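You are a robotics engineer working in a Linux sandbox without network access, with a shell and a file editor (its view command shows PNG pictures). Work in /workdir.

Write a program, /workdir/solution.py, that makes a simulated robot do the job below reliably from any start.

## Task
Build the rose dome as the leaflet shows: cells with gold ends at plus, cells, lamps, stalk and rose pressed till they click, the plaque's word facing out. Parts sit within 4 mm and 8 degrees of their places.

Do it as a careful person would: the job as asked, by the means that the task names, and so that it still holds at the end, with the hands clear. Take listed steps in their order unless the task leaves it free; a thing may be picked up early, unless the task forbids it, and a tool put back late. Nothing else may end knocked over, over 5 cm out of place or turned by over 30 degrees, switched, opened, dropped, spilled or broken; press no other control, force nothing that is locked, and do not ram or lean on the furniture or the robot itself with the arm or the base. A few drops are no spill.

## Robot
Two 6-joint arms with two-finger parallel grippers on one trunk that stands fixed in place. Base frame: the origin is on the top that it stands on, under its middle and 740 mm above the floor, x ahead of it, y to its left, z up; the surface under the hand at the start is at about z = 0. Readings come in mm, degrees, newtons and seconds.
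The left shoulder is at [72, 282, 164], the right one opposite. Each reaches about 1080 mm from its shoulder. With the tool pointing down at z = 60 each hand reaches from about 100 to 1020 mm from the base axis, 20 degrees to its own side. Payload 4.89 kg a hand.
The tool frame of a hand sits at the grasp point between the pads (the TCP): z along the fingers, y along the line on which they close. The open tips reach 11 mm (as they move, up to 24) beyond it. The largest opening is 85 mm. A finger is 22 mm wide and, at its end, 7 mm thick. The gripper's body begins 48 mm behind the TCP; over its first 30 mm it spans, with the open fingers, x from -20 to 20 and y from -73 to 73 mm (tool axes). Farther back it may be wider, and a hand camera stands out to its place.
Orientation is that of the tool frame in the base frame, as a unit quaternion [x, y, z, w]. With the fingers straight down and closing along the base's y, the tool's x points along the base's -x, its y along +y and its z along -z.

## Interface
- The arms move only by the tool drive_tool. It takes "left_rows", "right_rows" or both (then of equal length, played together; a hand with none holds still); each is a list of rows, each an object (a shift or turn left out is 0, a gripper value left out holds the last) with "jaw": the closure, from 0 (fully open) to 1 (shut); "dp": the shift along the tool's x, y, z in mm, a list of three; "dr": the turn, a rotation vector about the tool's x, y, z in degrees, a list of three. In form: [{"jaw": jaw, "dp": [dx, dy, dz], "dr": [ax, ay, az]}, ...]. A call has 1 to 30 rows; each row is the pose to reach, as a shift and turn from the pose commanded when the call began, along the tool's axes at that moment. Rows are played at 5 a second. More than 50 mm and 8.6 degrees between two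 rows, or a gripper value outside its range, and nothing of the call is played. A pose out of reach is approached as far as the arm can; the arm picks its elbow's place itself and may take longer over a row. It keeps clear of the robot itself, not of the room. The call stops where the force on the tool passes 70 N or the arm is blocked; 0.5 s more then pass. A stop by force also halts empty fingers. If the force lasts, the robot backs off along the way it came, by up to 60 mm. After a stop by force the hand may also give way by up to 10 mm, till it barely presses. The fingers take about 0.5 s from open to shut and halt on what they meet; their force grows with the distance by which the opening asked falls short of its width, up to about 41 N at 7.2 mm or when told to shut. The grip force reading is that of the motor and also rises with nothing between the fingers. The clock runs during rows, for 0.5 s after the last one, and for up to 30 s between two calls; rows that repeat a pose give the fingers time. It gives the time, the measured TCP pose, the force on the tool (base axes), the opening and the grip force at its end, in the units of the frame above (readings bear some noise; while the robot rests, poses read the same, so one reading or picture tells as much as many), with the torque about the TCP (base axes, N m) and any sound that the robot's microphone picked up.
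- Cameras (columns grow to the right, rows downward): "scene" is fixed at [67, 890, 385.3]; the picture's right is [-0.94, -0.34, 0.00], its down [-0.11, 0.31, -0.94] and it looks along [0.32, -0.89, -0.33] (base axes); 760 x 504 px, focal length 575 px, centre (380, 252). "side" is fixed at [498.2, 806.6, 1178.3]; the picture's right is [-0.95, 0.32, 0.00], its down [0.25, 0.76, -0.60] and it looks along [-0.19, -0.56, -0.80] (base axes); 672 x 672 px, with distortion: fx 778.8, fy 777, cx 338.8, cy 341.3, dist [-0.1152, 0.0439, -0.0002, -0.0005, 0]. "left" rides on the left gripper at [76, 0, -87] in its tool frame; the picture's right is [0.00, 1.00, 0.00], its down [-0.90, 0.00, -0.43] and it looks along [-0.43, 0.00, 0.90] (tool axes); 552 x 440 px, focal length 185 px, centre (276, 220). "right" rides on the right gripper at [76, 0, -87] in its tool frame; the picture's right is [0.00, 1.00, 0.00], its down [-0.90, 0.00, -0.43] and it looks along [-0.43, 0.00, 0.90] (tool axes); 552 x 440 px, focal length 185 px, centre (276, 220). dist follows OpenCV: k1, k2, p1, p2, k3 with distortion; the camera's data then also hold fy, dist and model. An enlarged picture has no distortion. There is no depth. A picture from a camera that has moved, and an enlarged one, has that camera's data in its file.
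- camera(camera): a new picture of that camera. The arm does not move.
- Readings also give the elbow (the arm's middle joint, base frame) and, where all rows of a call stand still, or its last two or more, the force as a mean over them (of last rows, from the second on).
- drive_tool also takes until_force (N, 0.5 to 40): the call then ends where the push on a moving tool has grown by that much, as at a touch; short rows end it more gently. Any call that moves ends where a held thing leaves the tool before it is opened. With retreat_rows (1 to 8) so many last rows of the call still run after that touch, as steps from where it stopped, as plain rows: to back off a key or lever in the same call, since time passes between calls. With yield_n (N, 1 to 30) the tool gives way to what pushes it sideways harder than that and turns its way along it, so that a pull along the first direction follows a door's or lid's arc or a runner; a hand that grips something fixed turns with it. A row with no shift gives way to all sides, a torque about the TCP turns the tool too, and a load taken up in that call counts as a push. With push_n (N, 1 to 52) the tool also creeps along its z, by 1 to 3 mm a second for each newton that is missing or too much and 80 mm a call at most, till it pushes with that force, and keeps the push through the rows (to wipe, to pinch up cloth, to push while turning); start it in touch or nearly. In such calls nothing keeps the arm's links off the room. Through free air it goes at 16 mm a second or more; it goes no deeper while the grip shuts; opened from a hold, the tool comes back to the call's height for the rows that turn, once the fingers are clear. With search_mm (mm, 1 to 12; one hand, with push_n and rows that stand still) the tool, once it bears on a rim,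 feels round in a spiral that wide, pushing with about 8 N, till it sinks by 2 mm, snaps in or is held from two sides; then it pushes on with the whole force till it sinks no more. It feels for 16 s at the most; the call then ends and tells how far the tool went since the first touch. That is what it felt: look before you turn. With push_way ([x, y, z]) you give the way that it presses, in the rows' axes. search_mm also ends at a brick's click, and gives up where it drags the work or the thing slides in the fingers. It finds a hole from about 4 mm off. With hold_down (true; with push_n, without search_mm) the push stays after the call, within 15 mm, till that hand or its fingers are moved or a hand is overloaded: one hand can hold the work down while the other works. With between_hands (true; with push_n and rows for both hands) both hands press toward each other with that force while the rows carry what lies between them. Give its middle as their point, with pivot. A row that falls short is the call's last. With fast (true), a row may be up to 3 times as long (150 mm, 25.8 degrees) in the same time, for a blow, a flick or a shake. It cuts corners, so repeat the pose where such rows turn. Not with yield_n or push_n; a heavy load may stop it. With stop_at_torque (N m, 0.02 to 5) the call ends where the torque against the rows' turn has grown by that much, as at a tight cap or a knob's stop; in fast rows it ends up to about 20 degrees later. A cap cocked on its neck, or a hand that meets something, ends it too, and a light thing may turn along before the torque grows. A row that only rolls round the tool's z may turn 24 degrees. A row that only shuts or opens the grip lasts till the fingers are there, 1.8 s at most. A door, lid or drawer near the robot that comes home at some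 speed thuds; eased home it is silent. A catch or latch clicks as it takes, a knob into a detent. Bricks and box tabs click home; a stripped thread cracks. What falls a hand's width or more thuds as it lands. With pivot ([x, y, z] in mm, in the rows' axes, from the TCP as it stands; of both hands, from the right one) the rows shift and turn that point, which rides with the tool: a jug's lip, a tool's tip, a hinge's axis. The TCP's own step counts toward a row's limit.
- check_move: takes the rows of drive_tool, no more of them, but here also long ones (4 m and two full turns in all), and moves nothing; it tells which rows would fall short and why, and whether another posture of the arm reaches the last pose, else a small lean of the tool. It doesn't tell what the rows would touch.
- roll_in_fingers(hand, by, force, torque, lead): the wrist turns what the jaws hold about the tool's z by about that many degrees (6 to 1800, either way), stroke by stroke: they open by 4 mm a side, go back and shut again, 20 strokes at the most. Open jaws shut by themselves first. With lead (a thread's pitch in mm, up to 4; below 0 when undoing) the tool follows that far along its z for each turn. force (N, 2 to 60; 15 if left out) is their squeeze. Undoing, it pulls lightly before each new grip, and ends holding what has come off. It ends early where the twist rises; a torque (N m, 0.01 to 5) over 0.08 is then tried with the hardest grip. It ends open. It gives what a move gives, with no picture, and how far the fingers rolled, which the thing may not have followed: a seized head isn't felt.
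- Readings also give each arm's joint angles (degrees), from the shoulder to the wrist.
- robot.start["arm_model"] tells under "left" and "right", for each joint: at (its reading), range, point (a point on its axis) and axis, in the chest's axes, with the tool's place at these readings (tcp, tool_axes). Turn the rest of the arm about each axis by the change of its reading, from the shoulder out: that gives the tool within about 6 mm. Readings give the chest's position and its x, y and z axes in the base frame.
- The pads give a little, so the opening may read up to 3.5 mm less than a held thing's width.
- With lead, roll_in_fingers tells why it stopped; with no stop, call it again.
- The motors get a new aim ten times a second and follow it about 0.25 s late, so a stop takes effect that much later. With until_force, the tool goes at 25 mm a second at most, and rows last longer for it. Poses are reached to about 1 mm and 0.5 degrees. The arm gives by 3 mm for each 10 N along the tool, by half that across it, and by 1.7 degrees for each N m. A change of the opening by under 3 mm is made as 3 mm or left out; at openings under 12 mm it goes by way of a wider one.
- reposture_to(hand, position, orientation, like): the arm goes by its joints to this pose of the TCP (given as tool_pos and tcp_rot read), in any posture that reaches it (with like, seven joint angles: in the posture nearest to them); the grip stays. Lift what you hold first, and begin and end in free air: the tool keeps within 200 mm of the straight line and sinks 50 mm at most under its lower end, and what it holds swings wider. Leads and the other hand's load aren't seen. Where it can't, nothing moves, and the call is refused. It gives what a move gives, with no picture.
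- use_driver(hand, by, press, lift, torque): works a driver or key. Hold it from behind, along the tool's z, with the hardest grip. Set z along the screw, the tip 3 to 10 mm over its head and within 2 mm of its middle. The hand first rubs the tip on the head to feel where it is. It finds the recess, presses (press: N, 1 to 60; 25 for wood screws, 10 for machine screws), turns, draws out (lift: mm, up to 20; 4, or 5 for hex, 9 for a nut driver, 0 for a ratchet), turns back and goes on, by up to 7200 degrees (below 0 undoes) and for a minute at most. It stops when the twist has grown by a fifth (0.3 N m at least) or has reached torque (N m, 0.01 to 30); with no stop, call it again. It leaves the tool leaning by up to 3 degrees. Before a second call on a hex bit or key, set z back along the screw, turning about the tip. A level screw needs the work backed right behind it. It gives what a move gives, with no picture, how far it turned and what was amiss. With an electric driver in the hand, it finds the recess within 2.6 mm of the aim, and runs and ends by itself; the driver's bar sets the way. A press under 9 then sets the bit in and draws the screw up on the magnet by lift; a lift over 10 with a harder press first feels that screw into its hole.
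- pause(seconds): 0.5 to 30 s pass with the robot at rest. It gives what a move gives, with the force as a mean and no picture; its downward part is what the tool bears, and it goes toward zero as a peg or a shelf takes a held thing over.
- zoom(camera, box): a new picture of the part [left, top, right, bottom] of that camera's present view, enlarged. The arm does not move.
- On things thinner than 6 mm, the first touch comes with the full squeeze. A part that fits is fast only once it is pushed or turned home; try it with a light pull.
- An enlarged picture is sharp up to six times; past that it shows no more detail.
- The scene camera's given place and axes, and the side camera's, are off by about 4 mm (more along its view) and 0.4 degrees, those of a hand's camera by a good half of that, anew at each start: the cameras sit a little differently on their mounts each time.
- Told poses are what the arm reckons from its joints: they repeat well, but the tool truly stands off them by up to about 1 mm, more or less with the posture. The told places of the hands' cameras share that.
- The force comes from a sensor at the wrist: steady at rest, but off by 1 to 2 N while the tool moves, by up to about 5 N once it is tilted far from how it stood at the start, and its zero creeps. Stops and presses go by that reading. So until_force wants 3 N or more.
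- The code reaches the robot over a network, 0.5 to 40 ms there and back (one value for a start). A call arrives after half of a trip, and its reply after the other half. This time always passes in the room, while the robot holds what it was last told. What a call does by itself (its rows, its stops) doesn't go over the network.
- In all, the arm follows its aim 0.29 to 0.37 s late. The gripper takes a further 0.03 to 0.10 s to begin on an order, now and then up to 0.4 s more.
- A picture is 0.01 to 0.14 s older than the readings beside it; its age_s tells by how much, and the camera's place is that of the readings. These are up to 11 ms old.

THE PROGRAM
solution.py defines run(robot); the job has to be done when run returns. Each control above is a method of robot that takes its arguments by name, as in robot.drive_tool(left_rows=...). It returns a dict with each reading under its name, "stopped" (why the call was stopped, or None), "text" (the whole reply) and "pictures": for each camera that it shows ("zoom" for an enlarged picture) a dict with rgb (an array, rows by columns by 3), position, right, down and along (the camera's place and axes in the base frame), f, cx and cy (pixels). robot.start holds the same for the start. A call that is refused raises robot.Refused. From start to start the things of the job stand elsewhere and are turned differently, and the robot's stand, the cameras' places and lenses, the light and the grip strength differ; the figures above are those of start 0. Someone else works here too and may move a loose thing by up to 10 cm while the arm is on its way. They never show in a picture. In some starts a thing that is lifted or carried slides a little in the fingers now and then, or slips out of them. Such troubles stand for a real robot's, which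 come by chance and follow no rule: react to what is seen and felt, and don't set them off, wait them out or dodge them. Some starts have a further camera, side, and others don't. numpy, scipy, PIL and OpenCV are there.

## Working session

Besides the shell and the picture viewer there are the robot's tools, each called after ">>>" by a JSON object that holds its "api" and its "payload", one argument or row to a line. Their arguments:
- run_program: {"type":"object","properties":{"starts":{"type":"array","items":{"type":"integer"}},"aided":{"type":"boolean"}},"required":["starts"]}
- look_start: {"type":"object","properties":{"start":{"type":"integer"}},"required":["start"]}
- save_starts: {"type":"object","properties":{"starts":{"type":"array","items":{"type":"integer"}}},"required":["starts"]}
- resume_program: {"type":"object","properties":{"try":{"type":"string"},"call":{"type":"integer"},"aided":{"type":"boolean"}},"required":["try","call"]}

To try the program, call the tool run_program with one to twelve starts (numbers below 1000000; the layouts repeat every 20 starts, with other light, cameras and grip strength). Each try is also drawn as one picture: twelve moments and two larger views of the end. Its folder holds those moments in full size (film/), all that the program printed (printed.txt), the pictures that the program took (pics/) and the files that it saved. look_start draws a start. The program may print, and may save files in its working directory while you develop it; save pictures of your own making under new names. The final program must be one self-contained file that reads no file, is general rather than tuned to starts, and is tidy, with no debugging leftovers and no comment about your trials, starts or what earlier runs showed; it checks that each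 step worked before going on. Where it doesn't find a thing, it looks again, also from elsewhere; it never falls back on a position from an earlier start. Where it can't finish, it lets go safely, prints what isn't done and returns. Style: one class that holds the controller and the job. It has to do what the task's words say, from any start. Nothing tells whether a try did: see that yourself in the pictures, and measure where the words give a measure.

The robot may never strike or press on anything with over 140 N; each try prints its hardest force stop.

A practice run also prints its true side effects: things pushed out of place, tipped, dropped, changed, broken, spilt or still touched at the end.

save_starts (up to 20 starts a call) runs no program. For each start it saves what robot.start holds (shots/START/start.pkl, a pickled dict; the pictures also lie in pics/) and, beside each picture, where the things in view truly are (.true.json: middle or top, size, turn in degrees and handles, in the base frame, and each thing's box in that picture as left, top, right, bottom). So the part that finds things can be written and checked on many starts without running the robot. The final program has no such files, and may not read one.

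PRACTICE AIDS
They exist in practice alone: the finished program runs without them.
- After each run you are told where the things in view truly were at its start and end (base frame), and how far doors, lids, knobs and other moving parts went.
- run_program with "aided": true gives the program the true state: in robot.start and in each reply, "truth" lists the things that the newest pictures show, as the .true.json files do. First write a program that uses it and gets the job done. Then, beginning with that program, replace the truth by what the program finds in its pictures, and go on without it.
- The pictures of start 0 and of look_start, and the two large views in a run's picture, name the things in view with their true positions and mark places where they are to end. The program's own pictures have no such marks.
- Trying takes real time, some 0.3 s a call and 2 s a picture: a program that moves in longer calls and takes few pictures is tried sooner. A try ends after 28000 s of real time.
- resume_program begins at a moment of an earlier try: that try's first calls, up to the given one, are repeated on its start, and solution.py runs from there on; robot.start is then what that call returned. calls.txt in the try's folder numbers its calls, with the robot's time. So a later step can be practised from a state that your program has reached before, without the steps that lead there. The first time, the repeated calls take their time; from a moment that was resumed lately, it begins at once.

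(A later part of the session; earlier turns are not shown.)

```bash
cd /workdir; cat src/e_job.py
```

```text
    # ------------------------------------------------------------ planning

    def in_reach(self, hand, options):
        """The options, the cheapest first, whose poses the arm can go through."""
        refused = []
        for option in sorted(options, key=lambda option: option.price):
            wrist = place(drawn_back(option.tool, 200))
            if sum(length(wrist - other) < 20 for other in refused) < 2 and len(refused) < 16:
                self.park(OTHER[hand])
                if self.route(hand, option.poses[0], option.opening, [drawn_back(option.tool, -5), *option.poses[1:]]):
                    yield option
                else:
                    refused.append(wrist)

    def effort(self, hand, tool):
        cramp = max(0, CRAMPED - 20 - length(self.outreach(hand, tool)))
        return angle_between(tool[:3, 2], -Z) / 40 + abs(self.roll_of(hand, tool)) / 200 + cramp / 40

    def grasps(self, hand, thing):
        """The ways to take the thing where it lies."""
        kind, options = thing.kind, []
        for (style, (price, grip, width)), spin in itertools.product(enumerate(kind.grips), kind.spins):
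            tool = thing.pose @ turn(Z, spin) @ grip
            poses = [drawn_back(tool, APPROACH), tool, *lifting(kind, thing.pose, tool)]
            if tool[2, 2] > -0.35 or not all(self.arm_clear(hand, pose, width + 12, ignore=thing) for pose in poses):
                continue
            price += self.effort(hand, tool) + 3 * sum(apart(tool, other) < 12 for other in self.failed_grasps)
            for play, narrow in ((12, 0), (7, 0.5), (4, 1.5)):
                swept = [moved_spheres(drawn_back(tool, back), finger_spheres(width + play)) for back in (0, 5, 10, 19, 30)]
                gap = self.clearance(np.vstack(swept), ignore=thing)
                if gap > -2.5:
                    options.append(SimpleNamespace(price=price + narrow + 2 * max(0, 0.5 - gap), tool=tool, poses=poses,
                                                   opening=width + play, style=style, kind=kind, width=width,
                                                   grip=inverse(turn(Z, spin) @ grip)))
                if gap > 0.5:
                    break
        return options

    def placings(self, hand, hold, pose, ignore=None, leeway=0):
        """The ways to bring a part that is held like this to the pose. leeway allows for a grip that is a little off its plan."""
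        kind, opening, options = hold.kind, hold.width + hold.kind.release, []
        for spin in kind.spins:
            tool = pose @ turn(Z, spin) @ inverse(hold.grip)
            poses = [raised(tool, kind.hover), tool, drawn_back(tool, APPROACH)]
            if tool[2, 2] < -0.35 and all(self.arm_clear(hand, step, opening, 1 - leeway, ignore) for step in poses):
                gap = self.clearance(moved_spheres(raised(tool, kind.early), finger_spheres(opening - 3)), ignore)
                if gap > -2.5 - leeway:
                    options.append(SimpleNamespace(price=self.effort(hand, tool) + max(0, 0.5 - gap), tool=tool, poses=poses,
                                                   opening=opening, spin=spin))
        return options

    def placing(self, hand, hold, pose, ignore=None, leeway=0):
        return next(self.in_reach(hand, self.placings(hand, hold, pose, ignore, leeway)), None)

    def direct_grasp(self, hand, thing, seat, dearest=np.inf):
        """A grasp with which the part can be taken straight to its seat, or None."""
        goal, prices, options = self.base.pose @ seat, {}, []
        for grasp in self.grasps(hand, thing):
            if grasp.style not in prices:
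                prices[grasp.style] = min((way.price for way in self.placings(hand, grasp, goal, thing)), default=np.inf)
            if grasp.price < dearest and prices[grasp.style] < np.inf:
                grasp.price += prices[grasp.style]
                options.append(grasp)
        return next((grasp for grasp in self.in_reach(hand, options) if self.placing(hand, grasp, goal, thing)), None)

    def laying_grasp(self, hand, thing, dearest):
        """A grasp with which the part can be laid down again, best in its handiest attitude, or None."""
        kind, prices, options = thing.kind, {}, self.grasps(hand, thing)
        rests = [(rank, pose) for rank, attitude in enumerate(kind.laid) for pose in self.resting_poses(hand, kind, attitude)]
        for grasp in options:
            if grasp.style not in prices:
                choices = ((rank, self.placings(hand, grasp, pose, thing)) for rank, pose in rests)
                prices[grasp.style] = next((6 * rank + min(angle_between(way.tool[:3, 2], -Z) / 55 for way in ways) ** 4
                                            for rank, ways in choices if ways), 30)
            grasp.price += prices[grasp.style]
        return next(self.in_reach(hand, [grasp for grasp in options if grasp.price < dearest]), None)

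    def free_spots(self, hand, radius):
        """Level places with that much room on the hand's side, the handiest first."""
        disc = cuboid(np.arange(-radius, radius, 4), np.arange(-radius, radius, 4), (2,))
        disc = disc[length(disc) < radius]
        grid = cuboid(range(220, 500, 40), SIDE[hand] * np.arange(60, 500, 40), (0, BOARD))
        for spot in sorted(grid, key=lambda spot: length(spot - (380, 250 * SIDE[hand], 0))):
            if np.all(abs(self.gaps(spot + disc) - 2) < 0.5):
                yield spot

    def resting_poses(self, hand, kind, attitude):
        """Where a part can be left in this attitude. The plaque stands only in its rack, and only with its word known to be upright."""
        if kind is PLAQUE and attitude is UPRIGHT:
            return [self.rack @ turn(Z, face) for face in EITHER_WAY if self.word_known]
        poses = [turn(Z, yaw) @ attitude for yaw in range(0, 360, 30)]
        return [shift(spot - (*place(pose, kind.spot)[:2], place(pose, kind.skin)[:, 2].min())) @ pose
                for spot in itertools.islice(self.free_spots(hand, kind.size / 2 + 22), 0, 16, 4) for pose in poses]

    def resting(self, hand, seat):
        """A way to lay the held part down, best so that it can next be taken to its seat or else to its handiest attitude."""
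        held, kind = self.held[hand], self.held[hand].kind
        wishes = (lambda thing: self.direct_grasp(hand, thing, seat, 2.6), lambda thing: self.laying_grasp(hand, thing, 9), bool)
        as_held = self.aim[hand] @ held.grip
        for attitude, wish in [*itertools.product(kind.laid, wishes), (shift(-place(as_held)) @ as_held, bool)]:
            for pose in self.resting_poses(hand, kind, attitude):
                if self.placings(hand, held, pose) and wish(SimpleNamespace(kind=kind, pose=pose)):
                    way = self.placing(hand, held, pose)
                    if way:
                        return way
        return None

    def drags(self, hand, thing):
        """The ways to draw the thing by a finger tip toward the most room."""
        skin, spot = place(thing.pose, thing.kind.skin) + 3 * Z, spot_of(thing)
        plumb = spot + cuboid((0,), (0,), np.arange(0, 60, 0.5))
        top = plumb[distance_to(thing, plumb) < 0.1][-1]

        def room(way):
            pinched = min(self.gaps(skin + share * way, thing).min() for share in (0.2, 0.5, 1))
            return 10 * min(pinched, 0) + self.gaps((spot + way + 50 * Z)[None], thing)[0] + 100 * self.on_table(spot + way)

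        way = max((DRAG * heading(bearing(thing.pose[:3, 1]) + yaw) for yaw in range(0, 360, 15)), key=room)
        for yaw, lean in itertools.product(range(0, 360, 30), (0, 15, -15, 30, -30, 45, -45)):
            tool = shift(top) @ turn(Z, yaw) @ pinch(0, lean, 9 * np.sign(lean))
            poses = [raised(tool, 25), tool, shift(way) @ tool]
            if all(self.arm_clear(hand, pose, 0, ignore=thing) and self.clearance(moved_spheres(pose, finger_spheres(0)), thing) > 0
                   for pose in poses):
                yield SimpleNamespace(price=self.effort(hand, tool), tool=tool, poses=poses, opening=0, way=way)

    # ------------------------------------------------------------ handling a part

    def drag(self, hand, thing):
        """Draws a thing that lies too awkwardly to be taken a little way off; tells whether the hand got at it."""
        drag = next(self.in_reach(hand, self.drags(hand, thing)), None)
        if drag is None or not self.travel(hand, drag.poses[0], drag.opening):
            return False
        self.move(hand, raised(drag.tool, -4), step=1.5, until_force=4)
        self.move(hand, raised(self.aim[hand], -4 / STIFFNESS))
        self.move(hand, shift(drag.way) @ self.aim[hand], step=3, until_force=12)
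        self.move(hand, raised(self.aim[hand], LIFT), step=8)
        return True

    def pick(self, hand, thing, grasp):
        """Takes the thing and lifts it, checking that it is still there and then that it is held."""
        kind = thing.kind
        if not self.travel(hand, grasp.poses[0], grasp.opening):
            raise RuntimeError("there is no way to the " + kind.name)
        view = self.look(hand, spot_of(thing), 1.3 * kind.size + 25)
        pose, support, _ = fit(kind, thing.pose, [view], (1.2, 1.2, 0.9, 0.5, 0.5, 2), (4, 2, 1.2))
        if support < 0.22 or length(place(pose, kind.spot) - spot_of(thing)) > 3.5:
            raise RuntimeError("the %s is no longer where it was" % kind.name)
        tool = pose @ inverse(grasp.grip)
        self.failed_grasps.append(grasp.tool)
        if not self.move(hand, drawn_back(tool, 18), step=5, until_force=5):
            self.anchor(hand)
            self.move(hand, tool, step=2, until_force=4)
        short = length(place(tool) - place(self.aim[hand]))
        if short > 2.5:
            raise RuntimeError("the fingers met something on their way to the " + kind.name)
        for opening in closing(grasp):
            self.set_opening(hand, opening)
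        grip = inverse(self.measured(hand)) @ pose
        if not max(0.6, grasp.width - 3.5) < self.width(hand) < grasp.width + 4:
            raise RuntimeError("the fingers did not close on the " + kind.name)
        self.failed_grasps.pop()
        self.loose = [other for other in self.loose if other is not thing]
        self.held[hand] = SimpleNamespace(kind=kind, grip=centred(grip, grasp.grip), width=grasp.width)
        for goal in lifting(kind, pose, self.aim[hand]):
            self.move(hand, goal, step=6)

    def holding(self, hand):
        held = self.held[hand]
        return held is not None and self.width(hand) > max(held.kind.squeeze + 0.6, held.width - 7)

    def check_grip(self, hand):
        """Measures how the part sits in the fingers."""
        held = self.held[hand]
        if not self.holding(hand):
            raise RuntimeError("the %s slipped out of the fingers" % held.kind.name)
        view = self.look(hand, place(self.measured(hand) @ held.grip, held.kind.skin.mean(0)), 1.3 * held.kind.size + 25)
        view.camera = self.mount[hand]
        held.grip = fit(held.kind, held.grip, [view], (*IN_FINGERS, held.kind.swivel), (6, 4, 2, 1.2))[0]

    def refit_base(self, hand):
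        """Measures the base from where the hand stands; tells whether it is still in its place."""
        view = self.look(hand, place(self.base.pose, BASE.spot), 190, self.assembly(hand))
        pose, support, _ = fit(BASE, raised(self.base.pose, -self.base.pose[2, 3]), [view], (3, 3, 0.7, 0.01, 0.01, 2))
        if support > SURE:
            self.base.pose = pose
        return support > SURE

    def hover(self, hand, seat):
        """Brings the held part over the seat, following the base if that has been moved; returns the way in."""
        held = self.held[hand]
        for spot in SURVEY_SPOTS:
            way = self.placing(hand, held, self.base.pose @ seat, leeway=2)
            if way is None:
                raise RuntimeError("the %s can't be brought to its place as it is held" % held.kind.name)
            if not self.travel(hand, raised(way.poses[0], OVERHEAD)) or self.refit_base(hand):
                if self.travel(hand, way.poses[0]) and self.refit_base(hand):
                    return way
            self.survey(hand, spot)
        raise RuntimeError("the base is not to be seen")

    def insert(self, hand, seat):
        """Brings the held part to the seat and feels it in."""
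        held, way = self.held[hand], self.hover(hand, seat)
        kind, self.clicked = held.kind, False
        odds, load = TAP_ODDS.copy(), self.push(hand)
        for _ in range(3):
            self.check_grip(hand)
            goal = self.base.pose @ seat @ turn(Z, way.spin) @ inverse(held.grip)
            self.move(hand, raised(goal, max(kind.entry + 9, self.aim[hand][2, 3] - goal[2, 3])), step=5)
            blocked = self.move(hand, raised(goal, kind.entry + 6), step=5, until_force=4)
            if not blocked and self.tap_in(hand, goal, odds) and self.press_in(hand, seat):
                return
            if blocked and kind is STALK:  # it has slid down between the fingers, which hide that from the camera
                slide = self.aim[hand][2, 3] - goal[2, 3] - kind.entry
                held.grip = inverse(goal) @ raised(goal @ held.grip, -slide)
                self.press(hand, kind.press, kind.entry)
            if self.clicked or not self.back_off(hand, load):
                return
            if not self.refit_base(hand):
                way = self.hover(hand, seat)
        raise RuntimeError("the %s does not go into its place" % kind.name)

    def back_off(self, hand, load):
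        """Lifts the held part off its seat; tells whether it came free. If it takes the base along, that is put back."""
        eased = raised(self.aim[hand], max(0, self.push(hand) - load) / STIFFNESS)
        self.move(hand, raised(eased, 7), step=3)
        free = load - self.push(hand) < 0.7 * BASE_WEIGHT
        self.move(hand, raised(eased, 15 if free else 0), step=3)
        return free

    def tap_in(self, hand, goal, odds):
        """Taps the held part down round the goal, where the odds are best; tells whether it got past the rim."""
        kind = self.held[hand].kind
        hits = lambda spot: 0.9 * np.exp(-(length((TAP_SPOTS - spot)[:, :2]) / kind.play) ** 4)
        for _ in range(TAPS):
            target = shift(max(TAP_SPOTS, key=lambda spot: hits(spot) @ odds)) @ goal
            self.anchor(hand)
            clear = raised(self.aim[hand], max(0, goal[2, 3] + kind.entry + 5 - self.aim[hand][2, 3]))
            self.drive(hand, between(self.aim[hand], clear, 5) + [raised(target, kind.entry + 5), raised(target, kind.entry + 3)])
            touched = self.move(hand, raised(target, -4), step=1.2, until_force=4)
            offset = place(self.measured(hand)) - place(goal)
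            if self.clicked or offset[2] < kind.inside:
                return touched or self.clicked
            odds *= 1 - hits(offset)
        return False

    def press_in(self, hand, seat):
        """Presses the held part as hard as the grip allows; tells whether it has clicked or still sits in its place."""
        held = self.held[hand]
        if held.kind.press:
            self.press(hand, held.kind.press, (self.measured(hand) @ held.grip)[2, 3] - seat[2, 3] + 3)
            if not self.clicked:
                self.check_grip(hand)
        pose, goal = self.measured(hand) @ held.grip, self.base.pose @ seat
        return self.clicked or (-3 < pose[2, 3] - goal[2, 3] < held.kind.inside and angle_between(pose[:3, 2], goal[:3, 2]) < 12)

    def press(self, hand, force, depth, circle=0):
        """Presses down step by step till a click comes, up to that force and depth; circling frees a part that jams."""
        floor = self.measured(hand)[2, 3] - depth
        while not self.clicked and self.push(hand) < force and self.measured(hand)[2, 3] > floor:
            goal = raised(self.aim[hand], -2)
            ways = range(0, 360, 45) if circle and self.push(hand) > JAMMED else ()
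            self.drive(hand, [raised(goal, 1), *[shift(circle * heading(way)) @ goal for way in ways], goal, goal])

    def press_from_above(self, hand, step):
        """Presses a part that lies in its place home with the finger tips; tells whether it went home."""
        kind, (height, opening) = step.kind, step.kind.button
        top = place(self.base.pose @ step.seat) + (height + TIP) * Z
        usual = bearing(-self.aim[hand][:3, 0])
        tools = (tool_down(top, usual + yaw) for yaw in sorted(range(-150, 181, 30), key=abs))
        tool = next((tool for tool in tools if self.travel(hand, raised(tool, kind.entry + 12))), None)
        if tool is None:
            raise RuntimeError("there is no way to press on the " + kind.name)
        self.set_opening(hand, opening)
        self.move(hand, raised(tool, -3), step=1.5, until_force=4)
        self.press(hand, HARDEST_PRESS, self.measured(hand)[2, 3] - top[2] + 3, circle=2)
        proud = self.measured(hand)[2, 3] - top[2]
        self.let_go(hand, opening)
        return self.clicked or abs(proud) < 1

    def leave(self, hand):
        """Lets go of the part in its place. The plaque is first leant on the back of its slot, or it may topple."""
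        kind, width = self.held[hand].kind, self.held[hand].width
        if kind is PLAQUE:
            self.move(hand, shift(1.4 * self.base.pose[:3, 1]) @ self.aim[hand], step=0.7)
        if kind.early and not self.clicked:
            self.move(hand, raised(self.aim[hand], kind.early / 2), step=3)
        self.let_go(hand, width + kind.release)

    def let_go(self, hand, opening):
        """Eases off, opens the fingers and takes them away; they open wider if they drag something along."""
        self.move(hand, raised(self.aim[hand], max(0, self.push(hand) - 2) / STIFFNESS), step=3)
        self.held[hand], start = None, self.aim[hand]
        for wider in (0, 6, 12):
            self.set_opening(hand, opening + wider)
            if not self.withdraw(hand):
                return
            self.move(hand, start, step=3)
        raise RuntimeError("the %s hand does not come free" % hand)

    def withdraw(self, hand):
        """Draws the fingers back or, where the arm can't, lifts them; tells whether they caught on something."""
        try:
            return self.move(hand, drawn_back(self.aim[hand], APPROACH), step=5, until_force=4)
        except RuntimeError:
            return self.move(hand, raised(self.aim[hand], LIFT), step=5, until_force=4)

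    def set_down(self, hand, seat):
        """Lays the held part on a free place."""
        held, way = self.held[hand], self.resting(hand, seat)
        self.clicked = False
        if way and self.travel(hand, way.poses[0]):
            rest = way.tool @ held.grip
            if held.kind is PLAQUE and rest[2, 2] > 0.99:
                self.check_grip(hand)
                self.tap_in(hand, rest @ inverse(held.grip), TAP_ODDS.copy())
                self.move(hand, raised(self.aim[hand], 2))
            else:
                self.move(hand, raised(way.tool, 8), step=5, until_force=4)
        self.move(hand, raised(self.aim[hand], -self.aim[hand][2, 3]), step=2, until_force=3)
        self.loose.append(SimpleNamespace(kind=held.kind, pose=self.measured(hand) @ held.grip, score=1.0))
        self.let_go(hand, self.width(hand) + 10)

    def in_place(self, step):
        """Looks, if need be also from elsewhere, whether the part is where it was put."""
        kind, hand = step.kind, step.hand
        proud = 4 if kind.button and not self.clicked else 0
        size = 1.3 * kind.size + 25
        for spot in (None, *SURVEY_SPOTS[:2]):
            if spot:
                self.survey(hand, spot)
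                self.look_around(hand, place(self.base.pose @ step.seat, kind.spot), size, (60,))
            self.refit_base(hand)
            goal = raised(self.base.pose @ step.seat, proud)
            view = self.look(hand, place(goal, kind.skin.mean(0)), size)
            pose, support, _ = fit(kind, goal, [view], (2, 2, 0.5 + proud / 4, 4, 4, kind.swivel), (5, 3, 2, 1.2))
            least, slant = (SHOWN, 18) if kind.button else (SURE, kind.slant)
            if support > least and askew(kind, pose, goal) < slant and length(place(pose, kind.spot) - place(goal, kind.spot)) < 4:
                return True
        return False

    # ------------------------------------------------------------ the job

    def find(self, step):
        """Looks for a loose part for this step, also from elsewhere, and picks the handiest."""
        kind = self.sought = step.kind
        tried = lambda thing: sum(length(spot_of(thing) - point) < 20 for point in self.tried)
        known = lambda least: sorted((thing for thing in self.loose if thing.kind is kind and thing.score > least),
                                     key=lambda thing: length(spot_of(thing) - place(self.base.pose)) + 300 * tried(thing))
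        for spot in np.roll(SURVEY_SPOTS, -sum(name == kind.name for name, _ in self.mistaken), axis=0):
            hands = hands_for(known(SURE)[0]) if known(SURE) else HANDS
            self.survey(hands[0], spot)
            if not known(SURE) or hands_for(known(SURE)[0]) != hands:
                self.survey(hands[1], spot)
            if step.begun or not known(SURE):
                self.search_base(step)
            for thing in known(SURE) or known(0):
                self.tried.append(spot_of(thing))
                return thing
        raise RuntimeError("no %s is to be seen" % kind.name)

    def lies_in_seat(self, thing, seat):
        kind, goal = thing.kind, self.base.pose @ seat
        offset = place(thing.pose) - place(goal)
        return length(offset[:2]) < 3 and -3 < offset[2] < kind.inside and askew(kind, thing.pose, goal) < kind.slant

    def fetch(self, step):
        """Puts the step's part in its place or, where no grasp allows that, lays it down more handily."""
        kind, thing = step.kind, self.find(step)
        hands = hands_for(thing)
        if not self.examine(hands[0], thing):
            raise RuntimeError("the %s is not where it seemed to be" % kind.name)
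        if step.begun and length((spot_of(thing) - place(self.base.pose))[:2]) > 100:
            step.begun = False
            return self.look_back()
        sure = self.surely_posed(hands[0], thing)
        if self.lies_in_seat(thing, step.seat):
            self.loose = [other for other in self.loose if other is not thing]
            step.hand, self.clicked = hands[0], False
            return
        if kind is PLAQUE and standing(thing):
            thing.pose = frame(place(thing.pose), Z, thing.pose[:3, 0])  # gripped at a slant, it would jam in its slot
            self.rack = thing.pose if length(place(thing.pose) - place(self.rack)) < 8 else self.rack
        for dearest, hand in itertools.product((3.5, 7), hands):
            grasp = sure and self.direct_grasp(hand, thing, step.seat, dearest)
            if grasp:
                self.pick(hand, thing, grasp)
                step.begun = True
                self.insert(hand, step.seat)
                step.hand = hand
                self.leave(hand)
                return
        for dearest, hand in itertools.product((9, 15, 27, np.inf), hands):
            grasp = self.laying_grasp(hand, thing, dearest)
            if grasp:
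                self.pick(hand, thing, grasp)
                self.set_down(hand, step.seat)
                return
        if not any(self.drag(hand, thing) for hand in hands):
            raise RuntimeError("the %s can't be taken as it lies" % kind.name)

    def look_back(self):
        """After a mishap: makes sure that the part fitted last, unless it has clicked home, has not been knocked askew."""
        for step in [step for step in self.steps if step.done][-1:]:
            if not step.kind.button:
                step.done = False
                self.carry_out(step)

    def secure(self, step):
        """Checks that the part is in its place and clicks it home if it has not clicked yet."""
        if not self.in_place(step):
            step.hand = None
            raise RuntimeError("the %s has not stayed in its place" % step.kind.name)
        if step.kind.button and not self.clicked and not self.press_from_above(step.hand, step):
            step.hand = None
            raise RuntimeError("the %s does not click home" % step.kind.name)
        step.done = True

    def recover(self, step):
        """Empties the hands and lifts them clear."""
        for hand in HANDS:
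            with contextlib.suppress(*self.troubles):
                if self.holding(hand) and not step.hand:
                    self.move(hand, raised(self.aim[hand], LIFT), step=8)
                    self.set_down(hand, step.seat)
                self.held[hand] = None
                if self.aim[hand][2, 3] < 200:
                    self.set_opening(hand, min(WIDEST, self.width(hand) + 8))
                    self.move(hand, raised(self.aim[hand], LIFT), step=8)

    def carry_out(self, step):
        for _ in range(ATTEMPTS):
            try:
                if not step.hand:
                    self.fetch(step)
                if step.hand:
                    return self.secure(step)
            except self.troubles as trouble:
                print("Trying again:", trouble)
                self.recover(step)
        raise RuntimeError("the %s could not be fitted" % step.kind.name)

    def build(self):
        try:
            self.take_stock()
            self.calibrate("right")
            self.read_poles(self.calibrate("left")[0])
            for step in self.steps:
                self.carry_out(step)
        except self.troubles as trouble:
            print("Giving up:", trouble)
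        for hand in HANDS:
            with contextlib.suppress(*self.troubles):
                self.park(hand)
        missing = [step.kind.name for step in self.steps if not step.done]
        print("Not fitted: " + ", ".join(missing) if missing else "The rose dome is built.")
```

```bash
cd /workdir; cat src/a_head.py src/z_run.py
```

```text
"""Builds the rose dome: cells, moss deck, lamps, stalk, leaf collar, rose, plaque and glass dome.

Lengths are in mm, angles in degrees, forces in N. A pose is a 4x4 matrix in the robot's base frame.
"""
import contextlib
import itertools
from types import SimpleNamespace

import cv2
import numpy as np
from scipy.spatial.transform import Rotation

X, Y, Z = np.eye(3)
HANDS = ("left", "right")
SIDE = {"left": 1, "right": -1}
OTHER = {"left": "right", "right": "left"}


# ---------------------------------------------------------------- geometry

def unit(v):
    v = np.asarray(v, float)
    return v / np.maximum(np.linalg.norm(v, axis=-1, keepdims=True), 1e-9)


def length(v):
    return np.linalg.norm(v, axis=-1)


def heading(angle):
    return np.array([np.cos(np.radians(angle)), np.sin(np.radians(angle)), 0.0])


def bearing(v):
    return np.degrees(np.arctan2(v[1], v[0]))


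def angle_between(a, b):
    return np.degrees(np.arccos(np.clip(unit(a) @ unit(b), -1, 1)))


def wrap(angle, period=360):
    return (angle + period / 2) % period - period / 2


def shift(*v):
    pose = np.eye(4)
    pose[:3, 3] = v if len(v) == 3 else v[0]
    return pose


def turn(axis, angle=1.0):
    """Rotation about the axis by the angle times the axis' length."""
    pose = np.eye(4)
    pose[:3, :3] = cv2.Rodrigues(np.radians(np.asarray(axis, float) * angle))[0]
    return pose


def frame(origin, z, x):
    """Pose at the origin with the given z axis and its x axis as near to x as can be."""
    z = unit(z)
    y = unit(np.cross(z, x))
    pose = shift(origin)
    pose[:3, :3] = np.column_stack([np.cross(y, z), y, z])
    return pose


def inverse(pose):
    back = np.eye(4)
    back[:3, :3] = pose[:3, :3].T
    back[:3, 3] = -pose[:3, :3].T @ pose[:3, 3]
    return back


def place(pose, points=(0, 0, 0)):
    return np.asarray(points, float) @ pose[:3, :3].T + pose[:3, 3]


def twist(pose):
    """Shift and rotation vector of a pose."""
    return pose[:3, 3].copy(), Rotation.from_matrix(pose[:3, :3]).as_rotvec(degrees=True)


def apart(pose, other):
    """How far two poses are apart, a degree counting as a millimetre."""
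    return length(np.concatenate(twist(inverse(pose) @ other)))


def between(start, goal, step=40.0):
    """Poses along the straight line to the goal, the start left out."""
    move, spin = twist(inverse(start) @ goal)
    count = int(max(1, np.ceil(length(move) / step), np.ceil(length(spin) / 7.0)))
    return [start @ shift(move * k / count) @ turn(spin, k / count) for k in range(1, count + 1)]


def thinned(poses, count):
    return [poses[int(round(k))] for k in np.linspace(0, len(poses) - 1, min(count, len(poses)) + 1)[1:]]


def raised(pose, height):
    return shift(0, 0, height) @ pose


def drawn_back(tool, distance):
    return tool @ shift(0, 0, -distance)


def moved_spheres(pose, spheres):
    return np.column_stack([place(pose, spheres[:, :3]), spheres[:, 3]])


def lathe(*profile, at=(0, 0)):
    """Points on circles given as (radius, height)."""
    around = np.linspace(0, 2 * np.pi, 60, endpoint=False)
    return np.vstack([np.column_stack([at[0] + r * np.cos(around), at[1] + r * np.sin(around), np.full(60, z)])
                      for r, z in profile])


def cuboid(xs, ys, zs):
    return np.array(list(itertools.product(xs, ys, zs)), float)


# ---------------------------------------------------------------- the hand

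PAD, TIP, WIDEST = 11.0, 24.0, 85.0


def tool_down(point, yaw=0.0, lean=0.0):
    """Tool pose with the fingers down and the camera behind them as seen along the yaw."""
    return shift(point) @ turn(Z, yaw) @ turn(Y, 180.0 - lean)


def finger_reach(opening):
    """How far the finger tips stand beyond the TCP."""
    return np.interp(opening, [0, 9, 17, 25, 34.4, 51, 68.5, 85], [23.8, 24.2, 24.1, 23.8, 23, 20.7, 16.9, 10.8])


def finger_spheres(opening):
    """Small spheres (x, y, z, radius) that outline the fingers in the tool's frame."""
    section = [(0, 0, 0), (3.2, 0, 0), (6.4, 0, 0), (0, 6, 1), (6.4, 6, 1), (12.8, 6, 1),
               (0, 14, 1.5), (12.8, 14, 1.5), (0, 25, 1.5), (12.8, 25, 1.5), (14, 36, 6)]
    return np.array([(x, side * (opening / 2 + out), finger_reach(opening) - back, radius)
                     for x in np.linspace(-PAD, PAD, 5) for side in (1, -1) for out, back, radius in section])


def gripper_spheres(opening):
    knuckle = 41 + 11 * opening / WIDEST
    return np.array([(0, y, -63, 22) for y in (-knuckle, -20, 20, knuckle)]
                    + [(0, -46, -86, 20), (0, 46, -86, 20), (0, 0, -105, 44), (45, 0, -100, 22), (80, 0, -98, 26),
                       (-42, -10, -97, 21), (-42, 10, -97, 21), (-42, 0, -118, 24)], float)


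def finger_solids(opening):
    """Convex pieces that cover the fingers as their camera sees them."""
    half, tip, across = opening / 2, finger_reach(opening), (-PAD - 0.5, PAD + 0.5)
    pieces = [cuboid(across, (half - 0.3, half + 7), (tip + 0.4, tip - 38)),
              cuboid(across, (half, half + 13.5), (tip - 5, tip - 38)),
              np.vstack([cuboid((-14, 14), (half + 4, half + 26), (tip - 24,)), cuboid((-20, 20), (12, 75), (-55,))])]
    return [piece * (1, side, 1) for piece in pieces for side in (1, -1)]


def run(robot):
    RoseDomeBuilder(robot).build()
```

```bash
cd /workdir; cat src/c_motion.py
```

```text
class RoseDomeBuilder:
    """The controller of the two arms and the job that they do. A step that fails raises RuntimeError."""

    def __init__(self, robot):
        self.robot = robot
        self.troubles = (RuntimeError, robot.Refused)
        self.reply = robot.start
        self.arm = {hand: self.arm_geometry(hand) for hand in HANDS}
        self.aim = {hand: self.measured(hand) for hand in HANDS}
        self.lens = {hand: robot.start["pictures"][hand] for hand in HANDS}
        self.mount = {hand: inverse(self.aim[hand]) @ camera_pose(self.lens[hand]) for hand in HANDS}
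        self.gains = {}
        self.clicked = False
        self.leaflet = None
        self.wall = -np.inf
        self.boards = {}
        self.base = None
        self.rack = None
        self.word_known = False
        self.loose = []
        self.steps = [SimpleNamespace(kind=kind, seat=seat, begun=False, hand=None, done=False) for kind, seat in STEPS]
        self.held = {hand: None for hand in HANDS}
        self.sought = None
        self.mistaken = []
        self.tried = []
        self.failed_grasps = []

    # ------------------------------------------------------------ arms and obstacles

    def arm_geometry(self, hand):
        model = self.robot.start["arm_model"][hand]
        point, axis = np.array(model["point"]), np.array(model["axis"])
        across = axis[1]
        return SimpleNamespace(
            foot=point[0] + self.robot.start["chest position"],
            offset=(point[5] - point[0]) @ across,
            upper=length(np.cross(point[3] - point[1], across)),
            fore=length(np.cross(point[4] - point[3], across)),
            wrist=abs((point[6] - point[5]) @ axis[5]),
            tool=abs((np.array(model["tcp"]) - point[5]) @ axis[6]),
            roll_limit=model["range"][6][1] - 4)

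    def wrist_axes(self, hand, point, along):
        """Wrist centre, the axis that shoulder and elbow turn about, and the axis of the fifth joint."""
        arm = self.arm[hand]
        centre = point - arm.tool * along
        out = (centre - arm.foot)[:2]
        swing = np.degrees(np.arcsin(np.clip(arm.offset / length(out), -1, 1)))
        across = heading(bearing(out) - swing + 90)
        return centre, across, unit(np.cross(along, across))

    def outreach(self, hand, pose):
        """The level way from the arm's foot to its wrist."""
        return (place(drawn_back(pose, self.arm[hand].tool)) - self.arm[hand].foot) * (1, 1, 0)

    def roll_of(self, hand, pose):
        fifth = self.wrist_axes(hand, pose[:3, 3], pose[:3, 2])[2]
        return np.degrees(np.arctan2(-fifth @ pose[:3, 1], -fifth @ pose[:3, 0]))

    def rolled(self, hand, point, along, roll):
        return frame(point, along, -self.wrist_axes(hand, point, along)[2]) @ turn(Z, -roll)

    def arm_spheres(self, hand, pose, opening):
        """Spheres that cover the arm behind the fingers, or None where the arm can't take the pose."""
        arm = self.arm[hand]
        centre, across, fifth = self.wrist_axes(hand, pose[:3, 3], pose[:3, 2])
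        knuckle = centre - arm.wrist * fifth
        wrist = knuckle - arm.offset * across
        span = wrist - arm.foot
        far = length(span)
        if (not 150 < far < arm.upper + arm.fore - 8 or span @ np.cross(across, Z) < 60
                or abs(across @ pose[:3, 2]) > 0.93 or abs(self.roll_of(hand, pose)) > arm.roll_limit):
            return None
        ahead = (arm.upper ** 2 - arm.fore ** 2 + far ** 2) / (2 * far)
        elbow = arm.foot + unit(span) * ahead + unit(np.cross(span, across)) * np.sqrt(arm.upper ** 2 - ahead ** 2)
        links = np.vstack([np.linspace(a, b, n) for a, b, n in (
            (elbow, wrist, 8), (wrist, knuckle, 3), (knuckle, centre, 3), (centre, place(pose, -150 * Z), 3))])
        return np.vstack([np.column_stack([links, np.full(len(links), 58.0)]), moved_spheres(pose, gripper_spheres(opening))])

    def fitted(self):
        """The parts that a hand has put on the base."""
        return [SimpleNamespace(kind=step.kind, pose=self.base.pose @ step.seat) for step in self.steps if step.hand]

    def things(self):
        """The kind and pose of all that is known to stand on the table."""
        return [*self.boards.values(), *self.loose, *self.fitted()] + ([self.base] if self.base else [])

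    def gaps(self, point, ignore=None):
        """How far the points are from the table, the walls, the known things and the leaflet, whose top gets a wide berth."""
        gap = np.minimum(point[:, 2], point[:, 1] - self.wall)
        if self.leaflet is not None:
            up_slope, along, out = place(inverse(self.leaflet @ LEAFLET.face), point).T
            sheet = np.maximum.reduce([out, abs(along) - LEAFLET.half[1], point[:, 2] - LEAFLET.height])
            sheet -= 3 + 0.1 * point[:, 2]
            gap = np.minimum.reduce([gap, sheet, LEAFLET.depth - place(inverse(self.leaflet), point)[:, 0]])
        for thing in self.things():
            if thing is not ignore:
                gap = np.minimum(gap, distance_to(thing, point))
        return gap

    def clearance(self, spheres, ignore=None):
        return (self.gaps(spheres[:, :3], ignore) - spheres[:, 3]).min()

    def arm_clear(self, hand, pose, opening, margin=3.0, ignore=None):
        spheres = self.arm_spheres(hand, pose, opening)
        return spheres is not None and self.clearance(spheres, ignore) > margin

    def free(self, hand, pose, opening, margin=10.0):
        """Whether the arm, the fingers and what they hold are all in free air."""
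        spheres = finger_spheres(opening)
        if self.held[hand]:
            skin = place(self.held[hand].grip, self.held[hand].kind.skin)
            spheres = np.vstack([spheres, np.column_stack([skin, np.full(len(skin), 2.0)])])
        return self.arm_clear(hand, pose, opening, margin) and self.clearance(moved_spheres(pose, spheres)) > margin

    # ------------------------------------------------------------ motion

    def measured(self, hand):
        pose = shift(self.reply[hand + "_tool_pos"])
        pose[:3, :3] = Rotation.from_quat(self.reply[hand + "_tcp_rot"]).as_matrix()
        return pose

    def width(self, hand):
        return self.reply[hand + "_width"]

    def push(self, hand):
        return self.reply[hand + "_contact_force"][2]

    def rows(self, hand, poses):
        """The poses as rows whose turns run on smoothly, also past half a turn."""
        rows, last = [], np.zeros(3)
        for pose in poses:
            move, spin = twist(inverse(self.aim[hand]) @ pose)
            last = min((spin, spin - 360 * unit(spin)), key=lambda way: length(way - last))
            rows.append({"dp": move.tolist(), "dr": last.tolist()})
        return rows

    def drive(self, hand, poses, opening=None, until_force=None):
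        """Plays the poses; tells whether a touch ended the move."""
        options = {"until_force": until_force} if until_force else {}
        jaw = {} if opening is None else {"jaw": float(np.clip(1 - opening / WIDEST, 0, 1))}
        for first in range(0, len(poses), 25):
            start, chunk = self.aim[hand], poses[first:first + 25]
            self.reply = self.robot.drive_tool(**{hand + "_rows": [{**row, **jaw} for row in self.rows(hand, chunk)]}, **options)
            self.clicked |= "snap" in str(self.reply.get("heard", ""))
            stop = self.reply["stopped"] or ("out of reach" if "out of reach" in self.reply["text"] else None)
            if stop and "lies on the row" in stop:
                way = unit(place(chunk[-1]) - place(start))
                self.aim[hand] = shift(way * ((place(self.measured(hand)) - place(start)) @ way)) @ start
                return True
            self.aim[hand] = self.measured(hand) if stop else chunk[-1]
            if self.reply["stopped"] or apart(self.aim[hand], chunk[-1]) > 2.5:
                raise RuntimeError("the %s hand was stopped: %s" % (hand, stop))
        return False

    def move(self, hand, goal, step=20.0, **options):
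        return self.drive(hand, between(self.aim[hand], goal, step) + [goal], **options)

    def anchor(self, hand):
        """Reckons the next moves from where the tool is measured to be, so that small errors don't add up."""
        self.aim[hand] = shift(place(self.measured(hand)) - place(self.aim[hand])) @ self.aim[hand]

    def set_opening(self, hand, opening):
        self.drive(hand, [self.aim[hand]] * 4, opening=opening)

    def crossing(self, hand, start, goal):
        """Poses that swing round the arm's foot and keep the last joint inside its range."""
        foot = self.arm[hand].foot * (1, 1, 0)
        ends = np.array([[length((place(pose) - foot)[:2]), bearing(place(pose) - foot), pose[2, 3],
                          self.roll_of(hand, pose), *pose[:3, 2]] for pose in (start, goal)])

        def pose_at(share):
            radius, swing, height, roll, *along = ends[0] + share * (ends[1] - ends[0])
            return self.rolled(hand, foot + radius * heading(swing) + height * Z, unit(along), roll)

        knots = [pose_at(share) for share in np.linspace(0, 1, 9)]
        legs = [twist(inverse(a) @ b) for a, b in zip(knots, knots[1:])]
        count = int(np.ceil(8 * max(max(length(move) / 30, length(spin) / 7) for move, spin in legs) + 1e-6))
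        return [pose_at(k / count) for k in range(1, count + 1)]

    def routes(self, hand, start, goal, opening):
        """Ways through free air, the lowest first: up, across and down."""
        lowest = min(start[2, 3], goal[2, 3])
        for height in np.arange(lowest, max(start[2, 3], goal[2, 3], 400) + 30, 30):
            up, over = (raised(end, max(0, height - end[2, 3])) for end in (start, goal))
            across = self.crossing(hand, up, over)
            if all(self.free(hand, pose, opening) for pose in across[:-1]):
                yield (between(start, up, 30) if height > start[2, 3] else []) + across + between(over, goal, 30)

    def route(self, hand, goal, opening, then=()):
        """A way to the goal from which the further poses are in reach too, or None."""
        start, leads = self.aim[hand], [[]]
        if length(self.outreach(hand, start)) < CRAMPED:
            lead = between(start, shift(60 * unit(self.outreach(hand, start))) @ start, 20)
            leads += [lead] if all(self.free(hand, pose, opening, 4) for pose in lead) else []
        for lead in leads:
            for route in itertools.islice(self.routes(hand, (lead or [start])[-1], goal, opening), 0, 7, 3):
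                rows = self.rows(hand, lead[-1:] + thinned(route, 16) + list(then))
                if "every row is in reach" in self.robot.check_move(**{hand + "_rows": rows})["text"]:
                    return lead + route
        return None

    def go(self, hand, goal, opening=None):
        """Goes to the goal through free air; tells whether there was a way."""
        if apart(self.aim[hand], goal) < 1.5 and opening is None:
            return True
        route = self.route(hand, goal, max(self.width(hand), opening or 0))
        if route is not None:
            self.drive(hand, route + [goal] * 2, opening=opening)
            if length(place(self.measured(hand)) - place(goal)) > 4:
                self.aim[hand] = self.measured(hand)
                self.move(hand, goal)
            self.anchor(hand)
        return route is not None

    def park(self, hand):
        if not self.go(hand, tool_down(np.multiply(PARKING_SPOT, (1, SIDE[hand], 1)))):
            raise RuntimeError("the %s hand finds no way to stand aside" % hand)

    def travel(self, hand, goal, opening=None):
        """Like go, once the other arm is out of the way."""
        self.park(OTHER[hand])
        return self.go(hand, goal, opening)
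```

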